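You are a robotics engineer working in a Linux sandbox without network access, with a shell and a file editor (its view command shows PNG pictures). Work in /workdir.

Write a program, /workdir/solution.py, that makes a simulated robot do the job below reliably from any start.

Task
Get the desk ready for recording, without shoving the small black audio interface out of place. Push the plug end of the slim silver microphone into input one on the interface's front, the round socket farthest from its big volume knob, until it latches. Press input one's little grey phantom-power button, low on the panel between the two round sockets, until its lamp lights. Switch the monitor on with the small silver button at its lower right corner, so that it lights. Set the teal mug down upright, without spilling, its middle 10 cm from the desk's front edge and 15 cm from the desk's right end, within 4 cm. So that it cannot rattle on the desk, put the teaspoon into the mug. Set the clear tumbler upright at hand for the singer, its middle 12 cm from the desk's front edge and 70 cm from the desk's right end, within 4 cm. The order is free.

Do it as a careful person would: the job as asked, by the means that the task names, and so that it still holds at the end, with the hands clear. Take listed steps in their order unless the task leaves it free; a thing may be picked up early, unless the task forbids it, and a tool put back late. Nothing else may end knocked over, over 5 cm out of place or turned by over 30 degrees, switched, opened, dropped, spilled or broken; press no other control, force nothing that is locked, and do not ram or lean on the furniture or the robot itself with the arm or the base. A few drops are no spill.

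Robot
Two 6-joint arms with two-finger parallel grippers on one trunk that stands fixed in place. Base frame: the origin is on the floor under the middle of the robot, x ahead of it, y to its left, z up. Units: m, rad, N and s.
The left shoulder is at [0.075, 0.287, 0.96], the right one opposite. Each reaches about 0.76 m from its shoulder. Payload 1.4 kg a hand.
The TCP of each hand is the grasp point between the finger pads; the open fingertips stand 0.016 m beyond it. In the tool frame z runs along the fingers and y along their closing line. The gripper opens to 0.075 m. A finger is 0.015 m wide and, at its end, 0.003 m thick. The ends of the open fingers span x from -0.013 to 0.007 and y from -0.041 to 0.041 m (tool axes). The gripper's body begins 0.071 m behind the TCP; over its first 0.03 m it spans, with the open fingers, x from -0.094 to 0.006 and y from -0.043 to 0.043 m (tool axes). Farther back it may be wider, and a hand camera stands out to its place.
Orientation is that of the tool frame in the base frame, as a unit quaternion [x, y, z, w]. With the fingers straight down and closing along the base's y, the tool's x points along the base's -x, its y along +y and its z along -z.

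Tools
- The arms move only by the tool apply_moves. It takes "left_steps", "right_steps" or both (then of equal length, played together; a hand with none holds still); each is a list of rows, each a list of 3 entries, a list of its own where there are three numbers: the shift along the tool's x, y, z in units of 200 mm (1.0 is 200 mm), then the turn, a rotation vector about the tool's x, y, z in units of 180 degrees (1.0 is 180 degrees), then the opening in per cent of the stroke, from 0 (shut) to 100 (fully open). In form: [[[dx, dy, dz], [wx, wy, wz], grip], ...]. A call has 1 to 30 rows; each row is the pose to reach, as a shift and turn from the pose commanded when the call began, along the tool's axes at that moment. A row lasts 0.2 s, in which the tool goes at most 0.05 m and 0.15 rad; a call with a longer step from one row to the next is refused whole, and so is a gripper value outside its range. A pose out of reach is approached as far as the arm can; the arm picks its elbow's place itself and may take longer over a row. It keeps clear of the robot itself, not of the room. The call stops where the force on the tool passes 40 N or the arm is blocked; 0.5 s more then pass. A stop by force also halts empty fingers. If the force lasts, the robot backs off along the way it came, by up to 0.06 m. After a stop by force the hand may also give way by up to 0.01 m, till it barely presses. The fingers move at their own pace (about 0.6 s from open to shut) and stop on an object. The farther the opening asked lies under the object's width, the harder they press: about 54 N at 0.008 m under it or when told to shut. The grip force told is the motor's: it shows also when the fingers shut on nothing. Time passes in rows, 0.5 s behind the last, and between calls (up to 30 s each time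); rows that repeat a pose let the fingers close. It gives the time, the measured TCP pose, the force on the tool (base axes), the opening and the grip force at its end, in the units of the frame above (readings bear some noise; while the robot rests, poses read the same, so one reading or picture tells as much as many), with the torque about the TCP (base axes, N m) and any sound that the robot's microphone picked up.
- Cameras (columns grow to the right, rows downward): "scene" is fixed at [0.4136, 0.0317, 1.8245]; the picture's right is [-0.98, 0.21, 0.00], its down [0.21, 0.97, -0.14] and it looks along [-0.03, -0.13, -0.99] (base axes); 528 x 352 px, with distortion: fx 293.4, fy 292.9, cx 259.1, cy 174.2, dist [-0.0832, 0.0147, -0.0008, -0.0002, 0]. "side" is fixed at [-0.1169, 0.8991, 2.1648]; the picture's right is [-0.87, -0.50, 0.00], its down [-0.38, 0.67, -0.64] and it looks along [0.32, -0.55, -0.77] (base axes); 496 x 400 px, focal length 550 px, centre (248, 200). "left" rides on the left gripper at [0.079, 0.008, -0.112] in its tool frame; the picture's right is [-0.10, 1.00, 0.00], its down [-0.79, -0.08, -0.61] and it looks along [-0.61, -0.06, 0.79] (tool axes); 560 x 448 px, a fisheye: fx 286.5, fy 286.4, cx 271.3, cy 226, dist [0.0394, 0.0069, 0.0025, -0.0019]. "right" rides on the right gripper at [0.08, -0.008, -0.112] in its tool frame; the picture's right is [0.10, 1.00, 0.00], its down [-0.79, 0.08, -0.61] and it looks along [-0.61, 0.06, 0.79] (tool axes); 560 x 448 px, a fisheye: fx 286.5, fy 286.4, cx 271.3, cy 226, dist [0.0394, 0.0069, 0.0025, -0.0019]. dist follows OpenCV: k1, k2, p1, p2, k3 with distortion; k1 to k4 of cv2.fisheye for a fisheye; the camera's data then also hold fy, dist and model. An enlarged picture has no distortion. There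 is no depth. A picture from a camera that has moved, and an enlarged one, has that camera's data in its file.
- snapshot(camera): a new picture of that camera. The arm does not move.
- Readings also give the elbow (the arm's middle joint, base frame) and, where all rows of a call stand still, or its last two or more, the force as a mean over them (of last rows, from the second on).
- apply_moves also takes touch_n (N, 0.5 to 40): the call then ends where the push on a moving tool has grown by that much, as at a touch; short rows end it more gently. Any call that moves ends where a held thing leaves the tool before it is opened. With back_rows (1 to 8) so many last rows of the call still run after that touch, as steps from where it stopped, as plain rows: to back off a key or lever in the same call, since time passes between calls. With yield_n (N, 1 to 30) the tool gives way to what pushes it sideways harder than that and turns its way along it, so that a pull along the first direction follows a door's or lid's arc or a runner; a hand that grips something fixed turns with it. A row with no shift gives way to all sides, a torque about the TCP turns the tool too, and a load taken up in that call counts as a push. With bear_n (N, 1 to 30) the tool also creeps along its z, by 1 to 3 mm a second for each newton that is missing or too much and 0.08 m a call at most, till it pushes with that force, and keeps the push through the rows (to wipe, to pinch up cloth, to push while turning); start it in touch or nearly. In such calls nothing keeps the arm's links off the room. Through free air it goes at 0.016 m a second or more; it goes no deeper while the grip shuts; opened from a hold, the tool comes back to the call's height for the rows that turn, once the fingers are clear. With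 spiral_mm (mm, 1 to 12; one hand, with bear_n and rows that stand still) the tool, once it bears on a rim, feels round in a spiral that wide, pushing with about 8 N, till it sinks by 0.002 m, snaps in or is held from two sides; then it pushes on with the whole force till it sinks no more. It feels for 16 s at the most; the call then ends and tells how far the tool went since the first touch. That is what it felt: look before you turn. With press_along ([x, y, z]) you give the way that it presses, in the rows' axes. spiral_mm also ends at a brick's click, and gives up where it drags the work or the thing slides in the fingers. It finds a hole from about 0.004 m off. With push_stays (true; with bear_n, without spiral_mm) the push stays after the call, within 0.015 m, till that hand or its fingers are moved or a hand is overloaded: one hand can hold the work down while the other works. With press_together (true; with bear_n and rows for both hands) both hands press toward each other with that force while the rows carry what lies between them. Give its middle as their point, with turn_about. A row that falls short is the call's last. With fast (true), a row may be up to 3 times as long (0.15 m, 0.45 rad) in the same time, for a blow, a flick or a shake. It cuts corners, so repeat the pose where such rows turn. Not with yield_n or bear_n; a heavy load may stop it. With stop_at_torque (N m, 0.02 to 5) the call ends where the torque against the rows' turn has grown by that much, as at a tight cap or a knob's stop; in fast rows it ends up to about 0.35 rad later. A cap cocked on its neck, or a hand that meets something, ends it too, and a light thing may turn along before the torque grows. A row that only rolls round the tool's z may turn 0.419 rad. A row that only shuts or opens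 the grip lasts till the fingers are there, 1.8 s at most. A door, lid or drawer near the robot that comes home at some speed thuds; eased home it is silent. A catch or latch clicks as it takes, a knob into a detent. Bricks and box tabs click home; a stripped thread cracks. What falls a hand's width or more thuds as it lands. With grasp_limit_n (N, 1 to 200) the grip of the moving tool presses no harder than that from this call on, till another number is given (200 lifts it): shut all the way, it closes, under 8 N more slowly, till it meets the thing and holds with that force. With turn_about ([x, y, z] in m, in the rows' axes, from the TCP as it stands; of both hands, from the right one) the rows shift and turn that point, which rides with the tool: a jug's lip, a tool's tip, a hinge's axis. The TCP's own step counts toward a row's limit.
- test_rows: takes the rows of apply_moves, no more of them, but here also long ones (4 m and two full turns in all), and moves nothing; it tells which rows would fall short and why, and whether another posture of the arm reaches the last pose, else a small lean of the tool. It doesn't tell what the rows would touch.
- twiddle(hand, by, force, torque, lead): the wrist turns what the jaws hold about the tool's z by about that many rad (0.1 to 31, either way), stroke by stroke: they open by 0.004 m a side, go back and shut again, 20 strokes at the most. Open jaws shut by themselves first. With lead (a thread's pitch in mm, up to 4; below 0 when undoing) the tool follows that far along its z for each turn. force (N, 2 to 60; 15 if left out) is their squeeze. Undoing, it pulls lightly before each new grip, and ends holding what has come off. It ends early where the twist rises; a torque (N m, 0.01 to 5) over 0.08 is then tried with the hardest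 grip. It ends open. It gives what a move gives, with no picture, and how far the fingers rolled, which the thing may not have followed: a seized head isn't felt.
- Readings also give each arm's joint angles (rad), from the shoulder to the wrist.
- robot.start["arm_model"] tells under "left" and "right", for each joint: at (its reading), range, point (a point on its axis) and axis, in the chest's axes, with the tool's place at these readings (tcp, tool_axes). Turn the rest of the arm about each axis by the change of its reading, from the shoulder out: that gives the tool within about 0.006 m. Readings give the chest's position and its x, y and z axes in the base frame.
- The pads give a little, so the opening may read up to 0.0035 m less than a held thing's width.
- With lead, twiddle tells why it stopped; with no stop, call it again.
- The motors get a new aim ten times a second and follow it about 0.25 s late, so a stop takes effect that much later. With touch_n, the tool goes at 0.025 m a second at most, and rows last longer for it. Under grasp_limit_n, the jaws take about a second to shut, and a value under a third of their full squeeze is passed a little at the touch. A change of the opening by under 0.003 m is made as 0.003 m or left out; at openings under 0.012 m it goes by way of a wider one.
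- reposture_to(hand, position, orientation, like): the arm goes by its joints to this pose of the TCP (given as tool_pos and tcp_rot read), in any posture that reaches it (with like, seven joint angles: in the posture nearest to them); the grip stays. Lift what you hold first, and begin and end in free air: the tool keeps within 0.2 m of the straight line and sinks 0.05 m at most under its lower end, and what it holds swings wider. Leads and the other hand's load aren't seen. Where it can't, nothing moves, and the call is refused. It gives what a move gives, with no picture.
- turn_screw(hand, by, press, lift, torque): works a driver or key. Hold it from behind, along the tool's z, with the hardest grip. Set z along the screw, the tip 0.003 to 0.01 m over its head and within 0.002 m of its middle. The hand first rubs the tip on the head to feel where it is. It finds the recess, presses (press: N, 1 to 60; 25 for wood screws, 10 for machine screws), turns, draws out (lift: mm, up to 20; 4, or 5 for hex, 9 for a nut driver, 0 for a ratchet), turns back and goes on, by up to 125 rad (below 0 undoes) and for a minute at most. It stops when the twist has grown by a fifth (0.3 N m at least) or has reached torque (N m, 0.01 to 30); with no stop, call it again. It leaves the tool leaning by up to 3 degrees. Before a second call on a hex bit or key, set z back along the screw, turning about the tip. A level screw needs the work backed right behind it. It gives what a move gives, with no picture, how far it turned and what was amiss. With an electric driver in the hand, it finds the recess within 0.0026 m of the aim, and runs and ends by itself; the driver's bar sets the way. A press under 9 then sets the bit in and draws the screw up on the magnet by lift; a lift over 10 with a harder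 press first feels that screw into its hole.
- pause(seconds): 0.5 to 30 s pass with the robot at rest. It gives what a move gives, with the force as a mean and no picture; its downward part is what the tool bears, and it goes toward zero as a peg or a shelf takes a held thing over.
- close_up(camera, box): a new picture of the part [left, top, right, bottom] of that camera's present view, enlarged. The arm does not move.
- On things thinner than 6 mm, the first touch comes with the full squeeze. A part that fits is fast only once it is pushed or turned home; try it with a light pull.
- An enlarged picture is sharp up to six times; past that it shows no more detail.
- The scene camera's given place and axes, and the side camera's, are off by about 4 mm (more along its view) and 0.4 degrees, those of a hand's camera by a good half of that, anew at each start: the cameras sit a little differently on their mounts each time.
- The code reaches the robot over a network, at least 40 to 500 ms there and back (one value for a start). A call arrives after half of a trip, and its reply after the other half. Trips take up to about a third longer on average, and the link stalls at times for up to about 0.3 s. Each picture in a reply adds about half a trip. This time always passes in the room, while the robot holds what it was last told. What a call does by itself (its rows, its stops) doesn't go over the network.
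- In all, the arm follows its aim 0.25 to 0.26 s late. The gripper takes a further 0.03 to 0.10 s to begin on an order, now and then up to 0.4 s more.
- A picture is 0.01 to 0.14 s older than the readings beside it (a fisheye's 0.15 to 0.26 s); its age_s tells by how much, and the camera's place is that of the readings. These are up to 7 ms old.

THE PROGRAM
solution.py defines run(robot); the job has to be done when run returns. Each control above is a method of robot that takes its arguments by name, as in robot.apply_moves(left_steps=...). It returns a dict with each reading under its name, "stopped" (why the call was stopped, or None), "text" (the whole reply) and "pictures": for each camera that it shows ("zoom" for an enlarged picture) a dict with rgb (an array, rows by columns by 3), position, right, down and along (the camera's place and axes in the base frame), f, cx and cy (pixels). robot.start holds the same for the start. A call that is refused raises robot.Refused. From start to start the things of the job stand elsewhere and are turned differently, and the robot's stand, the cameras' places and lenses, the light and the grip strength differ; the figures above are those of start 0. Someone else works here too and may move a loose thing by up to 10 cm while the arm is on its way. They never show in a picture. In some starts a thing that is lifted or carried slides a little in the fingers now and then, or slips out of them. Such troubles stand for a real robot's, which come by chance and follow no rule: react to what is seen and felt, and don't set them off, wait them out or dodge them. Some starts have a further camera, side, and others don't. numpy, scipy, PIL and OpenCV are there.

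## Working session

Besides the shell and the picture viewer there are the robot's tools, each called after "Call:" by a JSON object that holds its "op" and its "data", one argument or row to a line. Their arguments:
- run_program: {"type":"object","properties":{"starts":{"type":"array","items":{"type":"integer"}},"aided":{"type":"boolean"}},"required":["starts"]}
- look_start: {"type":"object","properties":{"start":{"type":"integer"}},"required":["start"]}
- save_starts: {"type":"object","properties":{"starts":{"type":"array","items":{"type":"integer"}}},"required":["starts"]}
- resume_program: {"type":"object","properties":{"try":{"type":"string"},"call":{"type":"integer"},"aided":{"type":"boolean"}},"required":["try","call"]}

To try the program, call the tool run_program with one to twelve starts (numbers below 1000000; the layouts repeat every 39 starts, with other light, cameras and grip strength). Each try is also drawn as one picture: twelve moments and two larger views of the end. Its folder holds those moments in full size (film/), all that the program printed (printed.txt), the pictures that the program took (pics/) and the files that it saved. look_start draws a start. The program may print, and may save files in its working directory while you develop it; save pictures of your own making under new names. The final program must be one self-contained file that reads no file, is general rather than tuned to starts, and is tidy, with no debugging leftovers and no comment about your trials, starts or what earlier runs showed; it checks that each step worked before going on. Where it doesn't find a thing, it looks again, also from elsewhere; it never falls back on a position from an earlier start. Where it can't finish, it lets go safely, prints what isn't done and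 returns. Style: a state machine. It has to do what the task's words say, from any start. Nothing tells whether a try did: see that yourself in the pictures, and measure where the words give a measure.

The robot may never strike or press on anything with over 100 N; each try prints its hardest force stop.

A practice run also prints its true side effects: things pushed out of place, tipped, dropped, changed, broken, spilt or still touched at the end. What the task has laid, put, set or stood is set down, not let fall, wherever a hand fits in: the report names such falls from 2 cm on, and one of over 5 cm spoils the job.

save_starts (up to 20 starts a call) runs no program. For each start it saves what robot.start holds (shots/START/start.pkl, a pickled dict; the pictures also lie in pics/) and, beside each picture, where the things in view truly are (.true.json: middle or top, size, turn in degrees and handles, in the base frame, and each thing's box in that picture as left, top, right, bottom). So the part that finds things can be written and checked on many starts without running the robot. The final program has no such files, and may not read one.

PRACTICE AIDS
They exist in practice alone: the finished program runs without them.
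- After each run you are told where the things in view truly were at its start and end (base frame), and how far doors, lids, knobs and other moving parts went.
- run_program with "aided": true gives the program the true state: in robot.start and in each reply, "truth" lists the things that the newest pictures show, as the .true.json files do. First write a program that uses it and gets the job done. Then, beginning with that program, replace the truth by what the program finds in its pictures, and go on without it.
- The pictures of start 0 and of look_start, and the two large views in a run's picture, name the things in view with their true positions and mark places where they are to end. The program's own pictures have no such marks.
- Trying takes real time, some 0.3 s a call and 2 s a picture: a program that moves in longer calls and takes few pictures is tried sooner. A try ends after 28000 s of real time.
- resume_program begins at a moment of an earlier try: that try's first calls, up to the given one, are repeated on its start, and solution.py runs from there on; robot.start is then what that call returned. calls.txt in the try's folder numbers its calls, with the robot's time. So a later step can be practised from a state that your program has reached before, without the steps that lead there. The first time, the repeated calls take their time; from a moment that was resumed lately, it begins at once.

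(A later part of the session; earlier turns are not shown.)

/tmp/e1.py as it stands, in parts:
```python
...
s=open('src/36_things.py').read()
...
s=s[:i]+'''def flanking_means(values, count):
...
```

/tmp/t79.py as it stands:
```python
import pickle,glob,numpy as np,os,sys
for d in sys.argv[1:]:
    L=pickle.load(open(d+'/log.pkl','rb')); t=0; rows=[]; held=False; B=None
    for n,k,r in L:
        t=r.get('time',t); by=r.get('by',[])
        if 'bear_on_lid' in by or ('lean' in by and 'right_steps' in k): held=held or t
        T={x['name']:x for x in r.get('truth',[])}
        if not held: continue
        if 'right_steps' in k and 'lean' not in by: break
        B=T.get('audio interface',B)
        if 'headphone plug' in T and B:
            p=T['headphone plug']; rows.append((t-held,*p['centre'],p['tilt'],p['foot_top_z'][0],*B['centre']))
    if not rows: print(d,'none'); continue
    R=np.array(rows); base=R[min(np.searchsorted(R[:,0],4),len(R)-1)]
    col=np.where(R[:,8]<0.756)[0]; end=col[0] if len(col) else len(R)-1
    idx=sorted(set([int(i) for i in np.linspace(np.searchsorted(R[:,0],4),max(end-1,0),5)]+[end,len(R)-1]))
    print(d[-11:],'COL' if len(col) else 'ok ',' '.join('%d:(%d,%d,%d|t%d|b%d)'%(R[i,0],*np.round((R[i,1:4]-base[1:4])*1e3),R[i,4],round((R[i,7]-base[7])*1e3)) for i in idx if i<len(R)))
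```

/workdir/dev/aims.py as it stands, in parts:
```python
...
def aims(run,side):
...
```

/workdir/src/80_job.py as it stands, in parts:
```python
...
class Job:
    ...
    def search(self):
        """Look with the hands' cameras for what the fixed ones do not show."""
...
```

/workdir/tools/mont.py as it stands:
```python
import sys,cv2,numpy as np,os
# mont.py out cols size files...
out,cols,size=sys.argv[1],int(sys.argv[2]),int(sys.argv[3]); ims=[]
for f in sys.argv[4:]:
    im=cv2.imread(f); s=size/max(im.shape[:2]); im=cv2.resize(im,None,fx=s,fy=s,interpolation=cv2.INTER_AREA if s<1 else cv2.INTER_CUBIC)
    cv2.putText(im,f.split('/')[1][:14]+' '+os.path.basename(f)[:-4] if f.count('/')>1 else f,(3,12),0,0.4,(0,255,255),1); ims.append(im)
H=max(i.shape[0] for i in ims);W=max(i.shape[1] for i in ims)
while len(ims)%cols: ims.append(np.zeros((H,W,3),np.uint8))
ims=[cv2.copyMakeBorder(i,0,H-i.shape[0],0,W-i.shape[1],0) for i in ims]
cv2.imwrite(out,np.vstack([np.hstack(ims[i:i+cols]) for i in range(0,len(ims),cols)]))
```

```bash
cd /workdir && cat src/20_arm.py
```

```text
# ---------------------------------------------------------------- arms

JOINTS = [0, 1, 3, 4, 5, 6]
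STIFFNESS = np.array([80.0, 80.0, 80.0, 10.0, 10.0, 10.0])       # N m / rad
FRICTION_LAG = np.array([3.0, 13.0, 8.0, 6.0, 6.0, 4.0]) * 1e-3  # rad a sliding joint trails by
LEAST_BEND, STRETCHED_BEND = 0.58, 0.2            # of the elbow; near straight, its friction reads as a large force
LEEWAY_STEP, MOST_LEEWAY = 0.008, 0.024           # by which plans may cut into the margins kept for errors
STROKE = 0.075
ROW_TIME = 0.2
TRAVEL_HEIGHT = DESK_HEIGHT + 0.15                # over all that stands on the desk's front part
TIP = np.array([0.0, 0.0, 0.016])                 # middle of the shut fingers' ends, in tool axes

# Points on the outside of one finger (y from its inner face) and of the rest of the hand, in tool axes.
BLADE = np.array([[5, 3, 16], [-5, 3, 16], [5, 5, 3], [-16, 5, 3], [5, 8, -9], [-28, 8, -9], [5, 15, -33],
                  [-22, 15, -33], [-50, 10, -33], [5, 30, -65], [-30, 30, -65], [-70, 10, -50], [-94, 10, -65]]) / 1000
HOUSING = np.array([[x, side * y, z] for side in (-1, 1) for x, y, z in (
    (10, 43, -75), (-44, 43, -75), (-97, 43, -75), (10, 15, -75), (-97, 15, -75), (-98, 20, -120),
    (30, 8, -130), (55, 8, -130), (78, 20, -130), (90, 20, -115), (104, 20, -133),
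    (-14, 20, -160), (-76, 20, -160), (-5, 40, -210), (-105, 40, -200), (-44, 62, -200))]) / 1000
BODY_MARGIN = np.interp(HOUSING[:, 2], (-0.2, -0.11, -0.075), (0.014, 0.017, 0.034))


class Setback(Exception):
    """A step did not work out; the state machine decides what comes next."""


class NoWay(Setback):
    """No plan was found within the present margins."""


class OutOfSight(Setback):
    """A picture does not show what was sought in it."""

    def __init__(self, thing):
        super().__init__(f"{thing.name} is not in sight")
        self.thing = thing


def hand_shape(opening):
    finger = BLADE + [0, opening / 2, 0]
    return np.vstack([finger, finger * [1, -1, 1], HOUSING])


class Chain:
    """Forward and inverse kinematics of one arm."""

    def __init__(self, model, chest):
        self.rest = np.array(model["at"])[JOINTS]
        self.low, self.high = np.array(model["range"])[JOINTS].T
        self.low[2] = max(self.low[2], LEAST_BEND)
        self.points = chest(np.array(model["point"])[JOINTS])
        self.axes = unit(np.array(model["axis"])[JOINTS]) @ chest.R.T
        self.tool = chest @ Pose(model["tcp"], squared_up(np.array(model["tool_axes"]).T))
        self.base = self.points[0]

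    def links(self, q):
        """The tool's pose, and a point on and the direction of each joint's axis."""
        R, t, points, axes = np.eye(3), np.zeros(3), [], []
        for point, axis, angle in zip(self.points, self.axes, q - self.rest):
            points.append(R @ point + t)
            axes.append(R @ axis)
            R = R @ turn(axis * angle)
            t = points[-1] - R @ point
        return Pose(t, R) @ self.tool, np.array(points), np.array(axes)

    def forward(self, q):
        return self.links(q)[0]

    def give(self, q, force, at):
        """How far the joints' aims must lead for the tool to push with force at a point."""
        _, points, axes = self.links(q)
        return np.cross(axes, at - points) @ force / STIFFNESS

    def nearest(self, pose, seed=None, margin=0.0, lever=0.2):
        """The joint angles that come nearest to a pose, and by how much they miss it; lever (m) weighs the turn."""
        if seed is None:
            swing = (bearing(pose.p - self.base) - bearing(self.tool.p - self.base)) * self.axes[0, 2]
            seed = np.array([self.rest[0] + swing, 0.6, 1.5, 0.5, 1.57, 0.0])
        low, high = self.low + margin, self.high - margin
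        q = np.clip(seed, low, high)
        for _ in range(40):
            tool, points, axes = self.links(q)
            miss = np.r_[pose.p - tool.p, lever * turn_of(pose.R @ tool.R.T)]
            jac = np.vstack([np.cross(axes, tool.p - points).T, lever * axes.T])
            for _ in range(2):
                step = np.linalg.solve(jac.T @ jac + 1e-5 * np.eye(6), jac.T @ miss)
                jac[:, ((q <= low) & (step < 0)) | ((q >= high) & (step > 0))] = 0
            if np.abs(step).max() < 2e-5:
                break
            q = np.clip(q + step * min(1.0, 0.4 / np.abs(step).max()), low, high)
        return q, np.linalg.norm(miss)

    def solve(self, pose, seed=None, margin=0.0):
        """Joint angles for a pose, or None where the arm cannot take it."""
        q, miss = self.nearest(pose, seed, margin)
        return q if miss < 0.001 else None


class Arm:
    """One arm. It keeps track of the commanded pose, which the soft joints trail."""

    def __init__(self, rig, side):
        self.rig, self.side = rig, side
        self.sign = 1.0 if side == "left" else -1.0
        start = rig.reply
        chest = Pose(start["chest position"], squared_up(np.array(start["chest axes"]).T))
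        self.chain = Chain(start["arm_model"][side], chest)
        self.aim = self.pose
        self.opening = self.width
        self.sliding = np.zeros(6)          # the way each joint last slid
        self.free_lead = np.zeros(6)        # the joints' lead when the hand last hung free
        self.way_in = np.zeros(6)           # how far each joint goes in a run-up
        self.pressing = False
        self.mount = self.pose.inverse() @ Picture(start["pictures"][side]).pose
        self.rest_pose = Pose([0.0, self.sign * 0.62, 1.0], tool_turn(self.sign * 120 * DEGREE, 0))

    def reading(self, name):
        return self.rig.reply[f"{self.side}_{name}"]

    @property
    def pose(self):
        return Pose(self.reading("tool_pos"), Rotation.from_quat(self.reading("tcp_rot")).as_matrix())

    @property
    def width(self):
        return float(self.reading("gripper_width"))

    @property
    def holds(self):
        """Whether the fingers were told to shut and have something between them."""
        return self.opening == 0 and self.width > 0.0009

    @property
    def joints(self):
        read = np.array(self.reading("joint angles"))[JOINTS]
        solved = self.chain.solve(self.pose, read)
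        return read if solved is None or np.abs(solved - read).max() > 0.02 else solved

    def outward(self, point):
        """The direction from the shoulder to a point, as an angle."""
        return bearing(point - self.chain.base)

    def meets_body(self, pose, leeway):
        """Whether the hand would come too near the shoulder, or the slab that bears both arms."""
        x, y, z = (pose(HOUSING) - self.chain.base).T
        shoulder = x ** 2 + y ** 2 + np.maximum(z - 0.06, 0) ** 2 < 0.08 ** 2
        beyond = np.array([x - 0.10 + leeway, self.sign * y - 0.13, z + 0.059])
        return bool(np.any(shoulder | (np.linalg.norm(np.maximum(beyond, 0), axis=0) < BODY_MARGIN)))

    def reaches(self, *poses, strictly=False):
        """Whether the arm can take all these poses with some room left in every joint."""
        q, leeway = None, min(self.rig.leeway, 0.0) if strictly else self.rig.leeway
        for pose in poses:
            q = None if self.meets_body(pose, leeway) else self.chain.solve(pose, q, margin=0.075 - 3 * leeway)
            if q is None:
                return False
        return True

    def solve(self, pose, seed=None):
        q = self.chain.solve(pose, self.joints if seed is None else seed)
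        if q is None:
            q = self.chain.solve(pose)
        if q is None:
            raise Setback(f"the {self.side} arm cannot reach {np.round(pose.p, 2)}")
        return q

    def aimed_joints(self):
        return self.chain.nearest(self.aim, self.joints)[0]

    def lead(self):
        """How far the joints' aims lie ahead of the joints."""
        return self.aimed_joints() - self.joints

    def hanging_lead(self):
        """The present lead, which must not come from touching something unawares."""
        lead = self.lead()
        if not self.pressing and np.any(np.abs(lead) > FRICTION_LAG + 0.045):
            raise Setback(f"the {self.side} hand has run into something")
        return lead

    def within_range(self, q):
        """The pose of the joint angles nearest to these that the arm can take."""
        return self.chain.forward(np.clip(q, self.chain.low + 0.003, self.chain.high - 0.003))

    def play(self, poses, **options):
        """Command one pose a row."""
        before = self.joints
        for first in range(0, len(poses), 30):
            chunk = poses[first:first + 30]
            back = self.aim.inverse()
            grip = float(np.clip(100 * self.opening / STROKE, 0, 100))
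            rows = [[(step.p / 0.2).tolist(), (turn_of(step.R) / np.pi).tolist(), grip]
                    for step in (back @ pose for pose in chunk)]
            reply = self.rig.call("apply_moves", **{f"{self.side}_steps": rows}, **options)
            short = re.search(r"out of reach.*?row (\d+)", reply["text"])
            self.aim = chunk[int(short[1]) - 1 if short else -1]
            if reply["stopped"]:
                for arm in self.rig.arms.values():
                    arm.aim, arm.pressing = arm.pose, False
            if short:
                self.rig.leeway = max(self.rig.leeway - LEEWAY_STEP, -LEEWAY_STEP)
            if reply["stopped"] or short:
                self.sliding = np.zeros(6)
                raise Setback(f"the {self.side} arm stopped early: {reply['stopped'] or 'out of reach'}")
        moved = self.joints - before
        self.sliding = np.where(np.abs(moved) > 0.003, np.sign(moved), self.sliding)

    def glide(self, *path, speed=0.15, spin=0.55, rest=0):
        """Straight lines from the commanded pose through these, easing in and out."""
        bend = min(self.joints[2], self.chain.nearest(path[-1], self.joints)[0][2])
        path, speed = [self.aim, *path], speed * np.clip(bend / LEAST_BEND, 0.4, 1.0) ** 2
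        times = [max(d / speed, a / spin) for d, a in (u.gap(v) for u, v in zip(path, path[1:]))]
        clock = np.r_[0.0, np.cumsum(np.maximum(times, 1e-6))]
        ramp = 2 if clock[-1] > 3 * ROW_TIME else 0
        pace = np.convolve(np.ones(int(np.ceil(clock[-1] / ROW_TIME))), np.ones(ramp + 1))
        poses = []
        for place in np.interp(np.cumsum(pace) / pace.sum() * clock[-1], clock, np.arange(len(path))):
            i = min(int(place), len(path) - 2)
            poses.append(path[i].toward(path[i + 1], place - i))
        self.play(poses + poses[-1:] * rest)

    def joint_path(self, start, end):
        count = int(np.abs(end - start).max() / 0.08) + 1
        return [self.within_range(start + (end - start) * (i + 1) / count) for i in range(count)]

    def aim_joints(self, q, **pace):
        self.glide(*self.joint_path(self.aimed_joints(), q), **pace)

    def column(self, q, rise):
        """Joint angles on the way straight up; the wrist gives where it cannot keep its turn."""
        start, way = self.chain.forward(q), [q]
        for height in np.linspace(0, rise, int(rise / 0.02) + 2)[1:]:
            way.append(self.chain.nearest(start.shifted(height * EZ), way[-1], margin=0.01, lever=0.04)[0])
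        return way

    def travel(self, goal, load=np.zeros((0, 3)), speed=0.22):
        """Straight up, across above the things on the desk, and straight down; load is points in tool axes."""
        shape = np.vstack([hand_shape(self.opening), load])
        ends = self.aimed_joints(), self.solve(goal, self.chain.nearest(goal)[0])
        rises = [TRAVEL_HEIGHT - self.chain.forward(q)(shape)[:, 2].min() for q in ends]
        for extra in np.arange(0, 0.13, 0.03):
            up, down = (self.column(q, max(rise + extra, 0)) for q, rise in zip(ends, rises))
            across = self.joint_path(up[-1], down[-1])
            if all(pose(shape)[:, 2].min() > TRAVEL_HEIGHT - 0.01 and not self.meets_body(pose, self.rig.leeway)
                   for pose in across):
                break
        if rises[0] + extra > 0:
            self.glide(*map(self.chain.forward, up), speed=min(speed, 0.15))
        self.glide(*across, speed=speed)
        self.glide(*map(self.chain.forward, down[::-1]), speed=min(speed, 0.15), rest=1)

    def follow(self, path, **pace):
        """Take the hand itself along a path: the present lead, which bears any load, is kept."""
        q, lead, aims = self.joints, self.hanging_lead(), []
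        for pose in path:
            q = self.solve(pose, q)
            aims.append(self.within_range(q + lead))
        self.glide(*aims, **pace)

    def step_to(self, pose, speed=0.05, lead=None, brisk=False):
        """A short, exact move: the lead is kept, but for the friction of the joints that turn round."""
        q = self.joints
        target = self.solve(pose, q)
        way = np.where(np.abs(target - q) > 0.002, np.sign(target - q), self.sliding)
        lead = (self.hanging_lead() if lead is None else lead) + (way - self.sliding) * FRICTION_LAG
        if brisk:
            self.play([self.within_range(q + share * (target - q) + lead) for share in (0.5, 0.85, 1, 1)])
        else:
            self.glide(self.within_range(q + lead), self.within_range(target + lead), speed=speed, spin=0.4, rest=1)
        self.sliding = way

    def run_up(self, pose):
        """Come to a pose with all joints sliding, so that friction errs alike each time."""
        aim = self.solve(pose) + self.free_lead
        self.glide(self.within_range(aim - self.way_in), speed=0.06, rest=1)
        self.play([self.within_range(aim - self.way_in * max(1 - row / 7, 0)) for row in range(1, 9)])
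        self.sliding = np.sign(self.way_in)

    def miss(self, pose, point, way):
        """How far a point of the tool lies from its place at a pose, sideways to a direction."""
        off = self.pose(point) - pose(point)
        return off - way * (off @ way)

    def line_up(self, pose, way, point, tolerance):
        """Run up to a pose in free air, from which the hand is to go on along a way, till a point of it is in line."""
        q = self.solve(pose)
        onward = self.solve(pose.shifted(0.01 * way), q) - q
        self.way_in = np.where(onward < 0, -1, 1) * np.maximum(np.abs(onward), 0.012 + 2 * FRICTION_LAG)
        self.free_lead = self.hanging_lead()
        for gain in (1.0, 0.7, 0.6, 0.5, 0.5, 0.5):
            self.run_up(pose)
            self.free_lead += gain * (self.hanging_lead() - self.free_lead)
            note("  line", (self.pose(point) - pose(point)) * 1e3)
            if np.linalg.norm(self.miss(pose, point, way)) < tolerance:
                break

    def poise(self):
        """Note the lead that the hand needs while it touches nothing."""
        self.free_lead = self.lead()

    def lean(self, force, at, pose=None, speed=0.04):
        """Aim the joints past a pose, or past where they are, so that the tool pushes with force at a point."""
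        q = self.joints if pose is None else self.solve(pose)
        self.pressing = bool(np.any(force))
        self.aim_joints(q + self.free_lead + self.chain.give(self.joints, force, at), speed=speed, spin=0.25, rest=2)

    def relax(self):
        self.lean(np.zeros(3), self.pose.p)

    def draw_back(self, pose, **pace):
        """Stop pushing, after a run-up, and go straight to a pose in free air."""
        self.pressing, self.sliding = False, np.sign(self.way_in)
        self.step_to(pose, lead=self.free_lead, **pace)

    def touch_down(self, depth, step=0.003):
        """Sink until the hand stays behind its command, as it does on something solid."""
        start, height = self.aim, self.pose.p[2]
        self.poise()
        for sunk in np.arange(step, depth + step, step):
            self.glide(start.shifted(-sunk * EZ), speed=0.03, rest=1)
            if self.pose.p[2] - (height - sunk) > 0.004:
                return
        raise Setback(f"the {self.side} hand felt nothing under it")

    @contextmanager
    def stretched(self):
        """Let the elbow go nearly straight for a while."""
        self.chain.low[2] = STRETCHED_BEND
        try:
            yield
        finally:
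            self.chain.low[2] = LEAST_BEND

    def grip(self, opening, **options):
        self.opening = opening
        self.play([self.aim] * 2, **options)

    def park(self):
        """Wait beside the desk, out of the cameras' way, with the commanded pose known anew."""
        if self.aim.gap(self.rest_pose)[0] > 0.001:
            self.opening = max(self.opening, 0.02)
            self.travel(self.rest_pose)
            self.settle_at(self.rest_pose)

    def settle_at(self, pose):
        orientation = Rotation.from_matrix(pose.R).as_quat()
        self.rig.call("reposture_to", hand=self.side, position=pose.p.tolist(), orientation=orientation.tolist())
        self.aim = pose


class Rig:
    """The robot: its last readings, what it has heard, both arms and the cameras."""

    def __init__(self, robot):
        self.robot, self.reply, self.heard, self.leeway = robot, robot.start, "", 0.0
        self.scene_error = np.zeros(3)      # of the scene camera's stated place, as the hands find it
        self.left, self.right = Arm(self, "left"), Arm(self, "right")
        self.arms = {"left": self.left, "right": self.right}

    def call(self, name, **arguments):
        try:
            reply = getattr(self.robot, name)(**arguments)
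        except self.robot.Refused as refusal:
            raise Setback(f"{name} was refused: {refusal}") from None
        if "left_tool_pos" in reply:
            self.reply = reply
        self.heard += f"{reply.get('heard', '')} "
        return reply

    def lens(self, camera):
        """A camera as it stands now, for working out where things will show."""
        lens = Picture(self.robot.start["pictures"][camera])
        if camera in self.arms:
            lens.pose = self.arms[camera].pose @ self.arms[camera].mount
        elif camera == "scene":
            lens.pose = lens.pose.shifted(self.scene_error)
        return lens

    def _picture(self, camera, data):
        return Picture(data, self.lens(camera).pose.p)

    def snapshot(self, camera):
        return self._picture(camera, self.call("snapshot", camera=camera)["pictures"][camera])

    def close_up(self, camera, points, radius=0.0):
        """An enlarged picture that takes in these points and so much room around them."""
        lens = self.lens(camera)
        around = np.vstack([lens.pose.R.T[:2], -lens.pose.R.T[:2]]) * radius
        pixels = lens.pixel(np.reshape(points, (-1, 1, 3)) + around).reshape(-1, 2)
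        low, high = np.maximum(pixels.min(0), 0), np.minimum(pixels.max(0), lens.size)
        if np.any(high - low < 8):
            raise Setback(f"the {camera} camera does not cover {np.round(np.mean(np.atleast_2d(points), 0), 2)}")
        box = [int(v) for v in np.r_[np.floor(low), np.ceil(high)]]
        return self._picture(camera, self.call("close_up", camera=camera, box=box)["pictures"]["zoom"])
```

```bash
cd /workdir && python3 /tmp/t79.py runs/074_start* runs/076_start* 2>&1 | cut -c1-220; python3 - <<'E'
import pickle
L=pickle.load(open('/workdir/runs/076_start6/log.pkl','rb'))
for i in (18,36,48,59,71,82,92,100):
    for x in L[i][2].get('truth',[]):
        if x['name'] in('headphone plug','audio interface'): print(i,x)
E
```

```text
74_start438 ok  0:(0,0,0|t78|b0)
74_start439 ok  0:(0,0,0|t78|b0)
74_start440 ok  0:(0,0,0|t78|b0)
74_start443 ok  0:(0,0,0|t78|b0)
74_start445 ok  0:(0,0,0|t78|b0)
74_start448 ok  0:(0,0,0|t78|b0)
74_start451 ok  0:(0,0,0|t78|b0)
74_start453 ok  0:(0,0,0|t78|b0)
74_start456 ok  0:(0,0,0|t78|b0)
74_start459 ok  0:(0,0,0|t78|b0)
74_start462 ok  0:(0,0,0|t78|b0)
74_start463 ok  0:(0,0,0|t79|b0)
/076_start0 ok  4:(0,0,0|t86|b0) 104:(1,0,0|t86|b-1) 207:(1,-1,0|t86|b-2) 307:(1,-3,0|t86|b-5) 407:(2,-5,-1|t86|b-7) 411:(2,-6,0|t85|b-8)
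/076_start1 ok  4:(0,0,0|t87|b0) 105:(0,1,0|t87|b0) 206:(0,1,0|t87|b0) 307:(-1,1,0|t87|b0) 405:(0,1,0|t87|b-1) 408:(0,1,1|t87|b0)
076_start11 ok  4:(0,0,0|t86|b0) 105:(1,0,0|t86|b-1) 206:(3,-2,0|t86|b-3) 308:(3,-3,0|t87|b-4) 405:(3,-5,0|t86|b-6) 409:(3,-5,1|t86|b-6)
076_start18 ok  4:(0,0,0|t87|b0) 104:(0,0,0|t86|b0) 205:(0,0,0|t86|b-1) 305:(0,0,0|t86|b-1) 406:(0,-1,0|t87|b-2) 409:(0,-1,1|t86|b-2)
/076_start2 ok  4:(0,0,0|t86|b0) 104:(1,-1,1|t86|b-1) 204:(1,-2,1|t86|b-2) 305:(2,-3,1|t86|b-5) 405:(3,-6,0|t86|b-8) 409:(4,-6,1|t84|b-8)
076_start27 ok  4:(0,0,0|t87|b0) 105:(0,0,1|t87|b0) 206:(0,0,0|t87|b0) 306:(0,0,1|t87|b0) 407:(0,0,1|t87|b0) 411:(0,1,2|t87|b0)
076_start28 ok  4:(0,0,0|t87|b0) 102:(1,0,0|t87|b-2) 204:(1,-1,0|t87|b-3) 306:(1,-2,0|t87|b-4) 404:(1,-3,0|t87|b-5) 408:(1,-3,1|t87|b-4)
076_start30 ok  4:(0,0,0|t86|b0) 102:(0,0,0|t86|b0) 204:(0,-1,0|t86|b-1) 307:(2,-2,0|t86|b-2) 405:(1,-2,0|t86|b-4) 409:(2,-3,1|t85|b-5)
/076_start5 ok  4:(0,0,0|t87|b0) 105:(-1,1,0|t87|b-1) 207:(-1,1,0|t87|b-1) 309:(-1,1,0|t87|b-1) 406:(-1,1,0|t87|b-1) 410:(-1,1,1|t87|b-1)
/076_start6 COL 4:(0,0,0|t87|b0) 38:(1,-5,-4|t88|b0) 76:(1,-4,-5|t88|b0) 110:(0,-4,-5|t88|b0) 151:(0,-5,-7|t87|b0) 155:(-2,-8,-16|t90|b0) 158:(-2,-8,-15|t90|b0)
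18 {'name': 'audio interface', 'centre': [0.605, -0.057, 0.761], 'size': [0.213, 0.043, 0.129], 'yaw': -84.0, 'tilt': 81, 'foot_top_z': [0.728, 0.795]}
18 {'name': 'headphone plug', 'centre': [0.552, -0.158, 0.755], 'size': [0.01, 0.03, 0.046], 'yaw': -84.0, 'tilt': 78, 'foot_top_z': [0.736, 0.774]}
36 {'name': 'audio interface', 'centre': [0.6, -0.054, 0.763], 'size': [0.213, 0.043, 0.129], 'yaw': -85.0, 'tilt': 90, 'foot_top_z': [0.728, 0.797]}
36 {'name': 'headphone plug', 'centre': [0.548, -0.155, 0.757], 'size': [0.01, 0.03, 0.046], 'yaw': -85.0, 'tilt': 87, 'foot_top_z': [0.74, 0.773]}
48 {'name': 'audio interface', 'centre': [0.6, -0.054, 0.76], 'size': [0.213, 0.043, 0.129], 'yaw': -85.0, 'tilt': 90, 'foot_top_z': [0.728, 0.791]}
48 {'name': 'headphone plug', 'centre': [0.549, -0.159, 0.752], 'size': [0.01, 0.03, 0.046], 'yaw': -85.0, 'tilt': 88, 'foot_top_z': [0.736, 0.768]}
59 {'name': 'audio interface', 'centre': [0.599, -0.054, 0.759], 'size': [0.213, 0.043, 0.129], 'yaw': -85.0, 'tilt': 90, 'foot_top_z': [0.728, 0.791]}
59 {'name': 'headphone plug', 'centre': [0.548, -0.159, 0.752], 'size': [0.01, 0.03, 0.046], 'yaw': -85.0, 'tilt': 88, 'foot_top_z': [0.736, 0.768]}
71 {'name': 'audio interface', 'centre': [0.599, -0.053, 0.759], 'size': [0.213, 0.043, 0.129], 'yaw': -85.0, 'tilt': 90, 'foot_top_z': [0.728, 0.79]}
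71 {'name': 'headphone plug', 'centre': [0.548, -0.159, 0.751], 'size': [0.01, 0.03, 0.046], 'yaw': -85.0, 'tilt': 87, 'foot_top_z': [0.735, 0.767]}Traceback (most recent call last):
  File "<stdin>", line 4, in <module>
IndexError: list index out of range
```

```bash
cd /workdir && for s in 438 439 440 443 445 448 451 453 456 459 462 463; do echo "== $s"; grep -E "  aim|plug \[|push|snap| hold" runs/074_start$s/notes.txt | sed -E 's/<box \[([^]]*)\] y([-0-9.]*) t[0-9]*>/|\1 \2/; s/^#[0-9]+ //' | cut -c1-110 | awk '/aim/{printf "%s", $0; next} {print "  " $0}' | tail -n +4 | cut -c1-170; done
```

```text
== 438
  t332 plug [-0.6 -0.6 6.3] [-0. 0. -0.] 0.916 |0.5, -0.055, 0.762 -85.0
t336   aim [-0.5 0.1] [-0.4 -1.4 -2.4]  t338 plug [-0.1 0.2 -8.1] [-1. -1. 1.] 0.925 |0.5, -0.055, 0.762 -85.0
t340   ! snap  ['glide', 'aim_joints', 'lean', 'push']  t340 push 4
== 439
  t476 plug [ 1.9 -0.9 6.9] [ 0. 0. -1.] 0.923 |0.5, -0.004, 0.762 -85.0
t481   aim [-0.5 0.1] [ 0.3 1.4 -3.2]  t483 plug [ 1.5 1.8 -3.1] [-0. -0. -0.] 0.876 |0.5, -0.005, 0.762 -85.0
t490   aim [-0.5 0.1] [ 0.2 -2.9 -1.2]  t492 plug [-0.5 -1.6 -3.2] [-0. 0. -0.] 0.9 |0.5, -0.005, 0.762 -85.0
t499   aim [-0.2 0. ] [-0.2 -1.5 -1.7]  t501 plug [-1.4 -0.3 -3.1] [0. 0. 0.] 0.912 |0.5, -0.005, 0.762 -85.0
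t507   aim [-0.8 0. ] [ 2.4 -1.5 -1.9]  t509 plug [ 1.5 -0.6 -2.9] [-0. 0. 0.] 0.912 |0.501, -0.005, 0.762 -85.0
t516   aim [-0.5 0.5] [-0.004 -0.065 -0.859]  t518 plug [-0.  0.9 -3.1] [-0. 0. 0.] 0.906 |0.501, -0.005, 0.762 -85.0
t525   aim [-0.5 -0.4] [ 1.251 -0.689 -0.437]  t527 plug [ 3.7 2.4 -2.4] [-6. 0. 2.] 0.906 |0.498, -0.004, 0.751 -86.0
t534   aim [-0.5 0.1] [ 1.5 -2.1 -0.9]  t537 plug [-0.6 -0.1 -7.7] [-6. -0. 2.] 0.912 |0.498, -0.004, 0.751 -86.0
t540   ! snap  ['glide', 'aim_joints', 'lean', 'push']  t540 push 4
== 440
  t279 plug [ 1.5 -0.4 4.3] [-1. -0. 0.] 0.873 |0.65, -0.054, 0.762 -84.0
t283   aim [-0.5 0.1] [ 0.2 0. -2.9]  t286 plug [-0.5 0.2 -7.6] [ 0. -0. 0.] 0.841 |0.65, -0.054, 0.762 -84.0
  t288 push 4
  t288 plug [ -0.4  0.2 -11.9] [-1. -1. -0.] 0.879 |0.65, -0.054, 0.762 -84.0
t290   ! snap  ['glide', 'aim_joints', 'lean', 'push']  t290 push 5
== 443
  t334 plug [ 1.3 -0.3 2.5] [-0. -0. -0.] 0.939 |0.5, -0.004, 0.762 -84.0
t338   aim [-0.5 0.1] [ 0.6 0.3 -3.2]  t339 plug [ 0.8 0.3 -2.7] [ 0. -0. -0.] 0.923 |0.5, -0.004, 0.762 -84.0
t345   aim [-0.5 0.1] [-0.672 -0.944 -1.427]  t346 plug [-0.6 0.3 -3.8] [ 0. -0. 0.] 0.923 |0.5, -0.004, 0.762 -84.0
t352   aim [-0.2 0. ] [ 0.6 0.5 -2.1]  t353 plug [ 0.6 0.5 -2.5] [ 1. -0. -0.] 0.917 |0.5, -0.005, 0.762 -84.0
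t359   aim [-0.8 0. ] [-0.5 -1.7 -0.2]  t360 plug [-0.3 0.3 -3.8] [-0. -1. 0.] 0.935 |0.5, -0.005, 0.762 -85.0
t366   aim [-0.5 0.5] [-0.591 -1.388 -1.441]  t367 plug [-0.6 0.3 -4.2] [ 0. -1. 0.] 0.923 |0.5, -0.004, 0.762 -85.0
t373   aim [-0.5 -0.4] [-0.2 -1.8 -1.6]  t374 plug [-0. -1.2 -2.5] [ 0. -0. 0.] 0.929 |0.5, -0.005, 0.762 -85.0
t380   aim [-0.5 0.1] [ 0.244 -1.094 -0.99 ]  t381 plug [ 0.3 0.3 -4.7] [ 1. -1. 1.] 0.946 |0.5, -0.005, 0.762 -85.0
  t383 push 4
  t383 plug [-0.5 0.3 -8.2] [-0. -1. 0.] 0.917 |0.5, -0.005, 0.762 -85.0
t385   ! snap  ['glide', 'aim_joints', 'lean', 'push']  t385 push 5
== 445
  t226 plug [ 0.3 -0.2 4.2] [ 0. -0. -0.] 0.853 |0.55, -0.105, 0.762 -84.0
t230   aim [-0.5 0.1] [ 0.6 -1.2 -2.2]  t232 plug [ 0.9 -1.4 -2.8] [ 0. 0. -0.] 0.887 |0.55, -0.105, 0.762 -84.0
t237   aim [-0.5 0.1] [ 0.504 -1.438 -0.95 ]  t239 plug [-1. -0.8 -2.2] [ 0. 0. -0.] 0.856 |0.551, -0.105, 0.762 -84.0
t244   aim [-0.2 0. ] [ 1.153 -0.36 -1.184]  t246 plug [-0.5 0.4 -4.3] [-0. 0. 0.] 0.882 |0.55, -0.105, 0.762 -84.0
t251   aim [-0.8 0. ] [ 0.6 -1.7 -1.5]  t253 plug [-0.5 0.3 -9.1] [-0. -1. 0.] 0.864 |0.551, -0.105, 0.762 -84.0
t255   ! snap  ['glide', 'aim_joints', 'lean', 'push']  t255 push 4
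== 448
  t217 plug [-0.4 -1.6 5.7] [ 0. 0. -0.] 0.931 |0.65, -0.055, 0.762 -84.0
t221   aim [-0.5 0.1] [ 1.3 1. -3.4]  t223 plug [ 1.5 1.1 -2.5] [-0. 0. -0.] 0.903 |0.65, -0.055, 0.762 -84.0
t228   aim [-0.5 0.1] [ 0.06  0.011 -1.225]  t230 plug [-0.2 0.8 -2.5] [ 1. 0. -0.] 0.927 |0.65, -0.055, 0.762 -84.0
t235   aim [-0.2 0. ] [-0.068 -0.198 -1.154]  t237 plug [-0.7 0.2 -3.9] [ 0. -0. 0.] 0.909 |0.65, -0.055, 0.762 -85.0
t242   aim [-0.8 0. ] [ 0.8 -1.7 -0.9]  t244 plug [-0.1 0.3 -4.7] [ 0. -0. 0.] 0.927 |0.65, -0.055, 0.762 -85.0
  t246 push 4
  t246 plug [-0.7 0.2 -8.2] [-1. -0. 0.] 0.88 |0.65, -0.055, 0.762 -85.0
t248   ! snap  ['glide', 'aim_joints', 'lean', 'push']  t248 push 5
== 451
  t231 plug [1. 1. 3.5] [-1. -0. 1.] 0.861 |0.6, -0.004, 0.762 -85.0
t235   aim [-0.5 0.1] [ 0.5 -0.3 -2.9]  t237 plug [-0.1 0.2 -6.9] [-1. 0. -0.] 0.86 |0.6, -0.004, 0.762 -85.0
t240   ! snap  ['glide', 'aim_joints', 'lean', 'push']  t240 push 4
== 453
  t275 plug [ 1.4 -0.1 5. ] [-1. -0. 0.] 0.88 |0.6, -0.055, 0.762 -84.0
t279   aim [-0.5 0.1] [ 1.7 -1.3 -2.7]  t280 plug [ 1.7 -1. -2.4] [ 0. 0. -0.] 0.877 |0.6, -0.055, 0.762 -84.0
t285   aim [-0.5 0.1] [-0.03 -1.217 -1.367]  t288 plug [-0.6 -0.6 -2.3] [ 0. 0. -0.] 0.877 |0.6, -0.055, 0.762 -85.0
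t293   aim [-0.2 0. ] [ 1.06 -0.991 0.002]  t294 plug [-0.5 0.2 -4.2] [ 0. -0. -0.] 0.858 |0.6, -0.055, 0.762 -85.0
t299   aim [-0.8 0. ] [ 0.7 -1.2 -1.8]  t302 plug [-0.5 0.3 -9.1] [-1. -1. 0.] 0.871 |0.6, -0.055, 0.762 -85.0
t303   ! snap  ['glide', 'aim_joints', 'lean', 'push']  t303 push 4
== 456
  t234 plug [0.1 0.6 4.7] [-0. 0. -1.] 0.929 |0.551, -0.055, 0.762 -84.0
t238   aim [-0.5 0.1] [-0.2 -0.1 -2.6]  t239 plug [-0.5 0.3 -4.3] [0. 0. 0.] 0.925 |0.551, -0.055, 0.762 -84.0
t244   aim [-0.5 0.1] [ 0.9 -0.9 -1.7]  t246 plug [-0.5 0.4 -4.8] [ 0. -0. 0.] 0.918 |0.551, -0.056, 0.762 -84.0
  t247 push 4
  t247 plug [-0.6 0.4 -8.4] [-0. -0. 0.] 0.925 |0.551, -0.056, 0.762 -84.0
t249   ! snap  ['glide', 'aim_joints', 'lean', 'push']  t249 push 5
== 459
  t218 plug [4.4 0.3 4.8] [-0. 0. -0.] 0.949 |0.55, -0.004, 0.762 -84.0
t222   aim [-0.5 0.1] [ 0.3 -0.9 -3.2]  t224 plug [ 0.4 -0.9 -2.5] [0. 0. 0.] 0.944 |0.55, -0.005, 0.762 -84.0
t229   aim [-0.5 0.1] [-0.7 -2.7 0.1]  t231 plug [-1.2 -1.3 -2.3] [0. 0. 0.] 0.925 |0.55, -0.005, 0.762 -85.0
t236   aim [-0.2 0. ] [ 1.7 0.5 -1.3]  t238 plug [ 0.8 0.6 -2.3] [0. 0. 0.] 0.938 |0.55, -0.005, 0.762 -85.0
t244   aim [-0.8 0. ] [ 0.6 -1.5 -0.5]  t245 plug [-0.3 0.4 -4.3] [ 0. -0. 1.] 0.944 |0.55, -0.005, 0.762 -85.0
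t250   aim [-0.5 0.5] [-1.3 -2.1 -0.8]  t252 plug [-1.5 -0.9 -2.4] [0. 0. 0.] 0.931 |0.55, -0.005, 0.762 -85.0
t257   aim [-0.5 -0.4] [ 0.6 -1.8 -0.8]  t259 plug [-0.5 -1.2 -2.5] [0. 0. 0.] 0.938 |0.55, -0.005, 0.762 -85.0
t264   aim [-0.5 0.1] [ 1.5 -1.7 -0.9]  t266 plug [ 0.9 -1. -2.5] [0. 0. 0.] 0.938 |0.55, -0.005, 0.762 -85.0
t271   aim [-0.5 0.1] [-0.208 -0.747 -1.139]  t273 plug [-0.9 -0.3 -2.3] [1. 0. 1.] 0.912 |0.55, -0.005, 0.762 -85.0
t278   aim [-0.2 0. ] [ 1.228 -0.686 -1.46 ]  t280 plug [-0.2 0.4 -5.9] [-0. -0. 1.] 0.932 |0.55, -0.005, 0.762 -85.0
  t282 push 4
  t282 plug [ -0.5  0.3 -11.3] [-0. -0. 0.] 0.938 |0.55, -0.005, 0.762 -85.0
t284   ! snap  ['glide', 'aim_joints', 'lean', 'push']  t284 push 5
== 462
  t351 plug [3.8 1.4 5.6] [-0. -0. -0.] 0.861 |0.55, -0.005, 0.762 -84.0
t355   aim [-0.5 0.1] [-0.4 -1.1 -2.2]  t358 plug [-0.3 0.1 -7.1] [ 0. -0. -0.] 0.866 |0.55, -0.005, 0.762 -84.0
  t360 push 4
  t360 plug [ -0.4  0.1 -11.8] [-1. -1. -0.] 0.866 |0.55, -0.005, 0.762 -84.0
t362   ! snap  ['glide', 'aim_joints', 'lean', 'push']  t362 push 5
== 463
  t329 plug [-2.2 -0.5 5.9] [0. 0. 0.] 0.897 |0.604, -0.11, 0.762 -79.0
t334   aim [-0.5 0.1] [-0.7 -0.8 -3. ]  t336 plug [-0.4 0.1 -7.7] [-1. 0. 0.] 0.887 |0.604, -0.11, 0.762 -79.0
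t338   ! snap  ['glide', 'aim_joints', 'lean', 'push']  t338 push 4
```

```bash
cd /workdir && cat > /tmp/t81.py <<'E'
import re,glob,numpy as np,pickle
rows=[]
num=r'\[\s*([-0-9.e]+)\s+([-0-9.e]+)\s+([-0-9.e]+)\s*\]'
for f in sorted(glob.glob('/workdir/runs/0[5-7]*/notes.txt')):
    run=f.split('/')[-2]; k=0; pend=None; last=None
    for l in open(f):
        if ' SEQ' in l or '  line' in l: k=0
        m=re.search(r'  aim \[\s*([-0-9.e]+)\s+([-0-9.e]+)\s*\] '+num,l)
        if m: pend=[float(x) for x in m.groups()]; continue
        m=re.search(r' plug '+num,l)
        if m and pend:
            z=re.search(r'<box \[[-0-9.]+, [-0-9.]+, ([0-9.]+)',l)
            rows.append((run,k,*pend,*[float(x) for x in m.groups()],float(z[1]) if z else 0)); pend=None; k+=1
pickle.dump(rows,open('/tmp/aims.pkl','wb'))
import collections
print(collections.Counter(r[0][:3] for r in rows))
R=np.array([r[1:] for r in rows if int(r[0][:3])>=56]); print(len(R))
import cv2
im=np.full((500,1500,3),255,np.uint8)
def P(p,x,y,s=55): return (int(250+500*p+x*s),int(250-y*s))
for p in range(3):
    for v in range(-4,5):
        cv2.line(im,P(p,v,-4),P(p,v,4),(200,200,200) if v else (0,0,0),1); cv2.line(im,P(p,-4,v),P(p,4,v),(200,200,200) if v else (0,0,0),1)
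for r in R:
    k,au,al,x,y,g,X,Y,G,z=r
    c=(0,160,0) if G<-4.5 else (255,0,0) if G<-3.5 else (0,0,255)
    if k==0: cv2.circle(im,P(0,x,y),4,c,-1)
    cv2.circle(im,P(1,X,Y),3,c,-1)
    d=np.hypot(X+0.45,Y-0.25)
    cv2.circle(im,P(2,d*2-4,(G+4)),3,c,-1)
cv2.imwrite('/tmp/a.png',im)
E
python3 /tmp/t81.py
```

```text
Counter({'070': 68, '050': 51, '069': 47, '074': 42, '068': 39, '062': 32})
228
```

View /tmp/a.png

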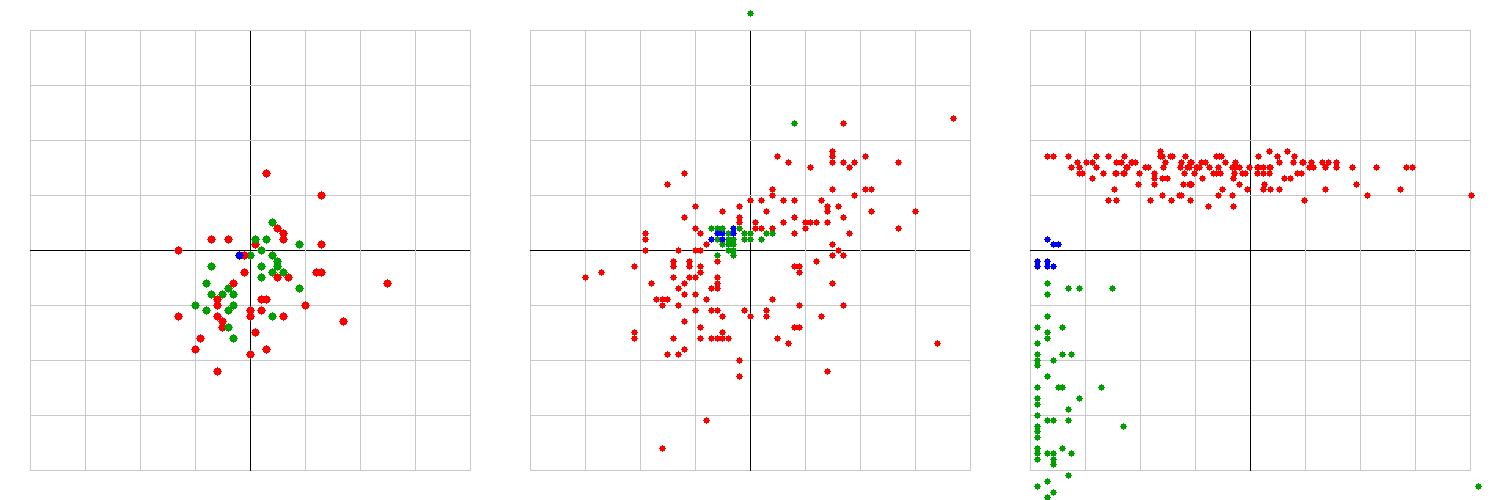

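```bash
cd /workdir && cat /tmp/t77.py; head -c 1500 runs/075_start475/calls.txt; grep -n "right_steps" runs/075_start475/calls.txt | wc -l; ls runs/075_start475/pics | tr '\n' ' ' | sed 's/[0-9]*_[a-z]*.json //g'
```

```text
import pickle,glob,numpy as np,os,sys
for d in sys.argv[1:]:
    L=pickle.load(open(d+'/log.pkl','rb'))
    idx=[i for i,(n,k,r) in enumerate(L) if 'bear_on_lid' in r.get('by',[])]
    i0=idx[0]; t0=L[i0][2]['time']; last=None; out=[]
    for i in range(i0,len(L)):
        n,k,r=L[i]
        by=r.get('by',[])
        if i>i0 and 'right_steps' in k and 'bear_on_lid' not in by: break
        key=[b for b in by if b in ('press','reach_for_microphone','pick_microphone','look_in_hand','approach','enter','latch','press_phantom','plug_microphone','steady_interface')][:1]
        if 'time' in r:
            if key!=last: out.append('%s@%.0f'%(key[0] if key else '?',r['time']-t0)); last=key
    print(d[-8:],' '.join(out))
1 0.8 s reposture_to
2 1.7 s reposture_to
3 6.8 s apply_moves
4 7.9 s apply_moves
5 8.8 s reposture_to
6 10.3 s apply_moves
7 10.4 s close_up
8 11.4 s apply_moves
9 16.6 s apply_moves
10 17.6 s apply_moves
11 18.5 s reposture_to
12 20.0 s apply_moves
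13 20.2 s close_up
14 21.2 s apply_moves
15 21.4 s close_up
16 21.6 s close_up
17 21.9 s close_up
18 22.8 s close_up
19 24.7 s close_up
20 25.1 s close_up
21 26.5 s close_up
22 28.8 s close_up
23 36.4 s apply_moves
24 37.9 s apply_moves
25 39.4 s apply_moves
26 39.6 s close_up
27 42.5 s apply_moves
28 42.6 s close_up
29 45.7 s apply_moves
30 46.7 s apply_moves
31 47.8 s apply_moves
32 48.9 s apply_moves
33 50.0 s apply_moves
34 51.1 s apply_moves
35 52.4 s apply_moves
36 53.9 s apply_moves
37 55.4 s apply_moves
38 55.6 s close_up
39 57.8 s apply_moves
40 61.6 s apply_moves
41 62.6 s apply_moves
42 62.8 s close_up
43 64.0 s apply_moves
44 66.3 s apply_moves
45 67.4 s apply_moves
46 67.6 s close_up
47 69.9 s apply_moves
48 71.3 s apply_moves
49 73.8 s apply_moves
50 76.2 s apply_moves
51 76.4 s snapshot
52 77.8 s apply_moves
53 80.1 s apply_moves
54 81.5 s apply_moves
55 84.0 s apply_moves
56 85.1 s apply_moves
57 85.3 s close_up
58 90.7 s apply_moves
59 91.8 s apply_moves
60 92.7 s reposture_to
61 92.9 s close_up
62 93.3 s close_up
63 93.8 s close_up
64 94.1 s close_up
65 100.7 s apply_moves
66 101.8 s apply_moves
67 101.9 s close_up
68 104.3 s apply_moves
69 104.5 s close_up
70 106.1 s apply_moves
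71 108.4 s apply_moves
72 110.1 0
000_left.png 000_right.png 000_scene.png 000_side.png 008_zoom.png 015_zoom.png 017_zoom.png 018_zoom.png 020_zoom.png 021_zoom.png 022_zoom.png 023_zoom.png 024_zoom.png 025_zoom.png 031_zoom.png 034_zoom.png 046_zoom.png 051_zoom.png 056_zoom.png 062_right.png 070_zoom.png 075_zoom.png 076_zoom.png 077_zoom.png 078_zoom.png 082_zoom.png 084_zoom.png 089_zoom.png 096_zoom.png 105_zoom.png 110_zoom.png 111_zoom.png 112_zoom.png 113_zoom.png 132_zoom.png 134_zoom.png 140_zoom.png 157_zoom.png 159_zoom.png 165_zoom.png 167_zoom.png 169_zoom.png 175_zoom.png 179_zoom.png 185_zoom.png 190_zoom.png 196_zoom.png 213_zoom.png 214_zoom.png 215_zoom.png 218_zoom.png 220_zoom.png 225_zoom.png 230_zoom.png 240_zoom.png 241_zoom.png 242_zoom.png 245_zoom.png 248_zoom.png 250_zoom.png 253_zoom.png 258_zoom.png 265_zoom.png 266_zoom.png 267_zoom.png 
```

```bash
cd /workdir && cat > /tmp/t82.py <<'E'
import glob,json,numpy as np,sys,os
for d in sys.argv[1:]:
    out=[]
    for f in sorted(glob.glob(d+'/pics/*_zoom.json')):
        j=json.load(open(f)); p=j['position']
        if p[2]<0.95 and 0.15<p[0]<0.6 and -0.1<p[1]<0.25: out.append((os.path.basename(f)[:3],p))
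    print(d[-8:],' '.join('%s(%.0f,%.0f)'%(n,p[0]*1e3,p[2]*1e3) for n,p in out))
E
python3 /tmp/t82.py runs/071_start391 runs/075_start475 runs/075_start483 runs/075_start491
```

```text
start391 031(367,950) 034(356,906) 046(353,888) 162(227,861) 164(227,820) 170(220,812) 172(258,827) 174(258,814) 180(276,813) 184(286,812) 190(291,808) 224(259,907) 242(516,829) 244(544,823) 247(554,821) 255(517,822)
start475 132(312,821) 134(326,814) 140(341,813) 157(219,860) 159(231,820) 165(223,811) 167(249,823) 169(265,806) 175(282,806) 179(291,805) 185(291,803) 190(291,804) 196(295,801) 230(252,898) 248(522,819) 250(550,812) 253(559,813) 258(522,811)
start483 131(365,822) 133(375,808) 137(391,811) 149(279,861) 151(278,818) 157(272,808) 159(303,824) 161(317,807) 164(334,804) 169(342,807) 175(345,804) 209(305,904) 227(572,815) 229(599,810) 251(574,807)
start491 136(366,822) 138(376,815) 142(392,818) 156(276,861) 158(280,817) 164(278,810) 166(309,826) 168(325,806) 174(338,806) 178(347,805) 184(347,805) 189(347,806) 195(347,804) 200(347,806) 206(348,807) 211(348,805) 217(348,806) 222(352,804) 246(402,934) 251(398,889) 273(574,827) 288(573,812)
```

```bash
cd /workdir && z(){ d=$1; shift; for n in "$@"; do echo runs/$d/pics/${n}_zoom.png; done; }; python3 tools/mont.py /tmp/m1.png 7 210 $(z 071_start391 172 174 180 184 190 224 224) $(z 075_start475 169 175 179 185 190 196 230) $(z 075_start483 159 161 164 169 175 209 209) $(z 075_start491 174 178 189 200 211 217 222)
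```

```text
(no output)
```

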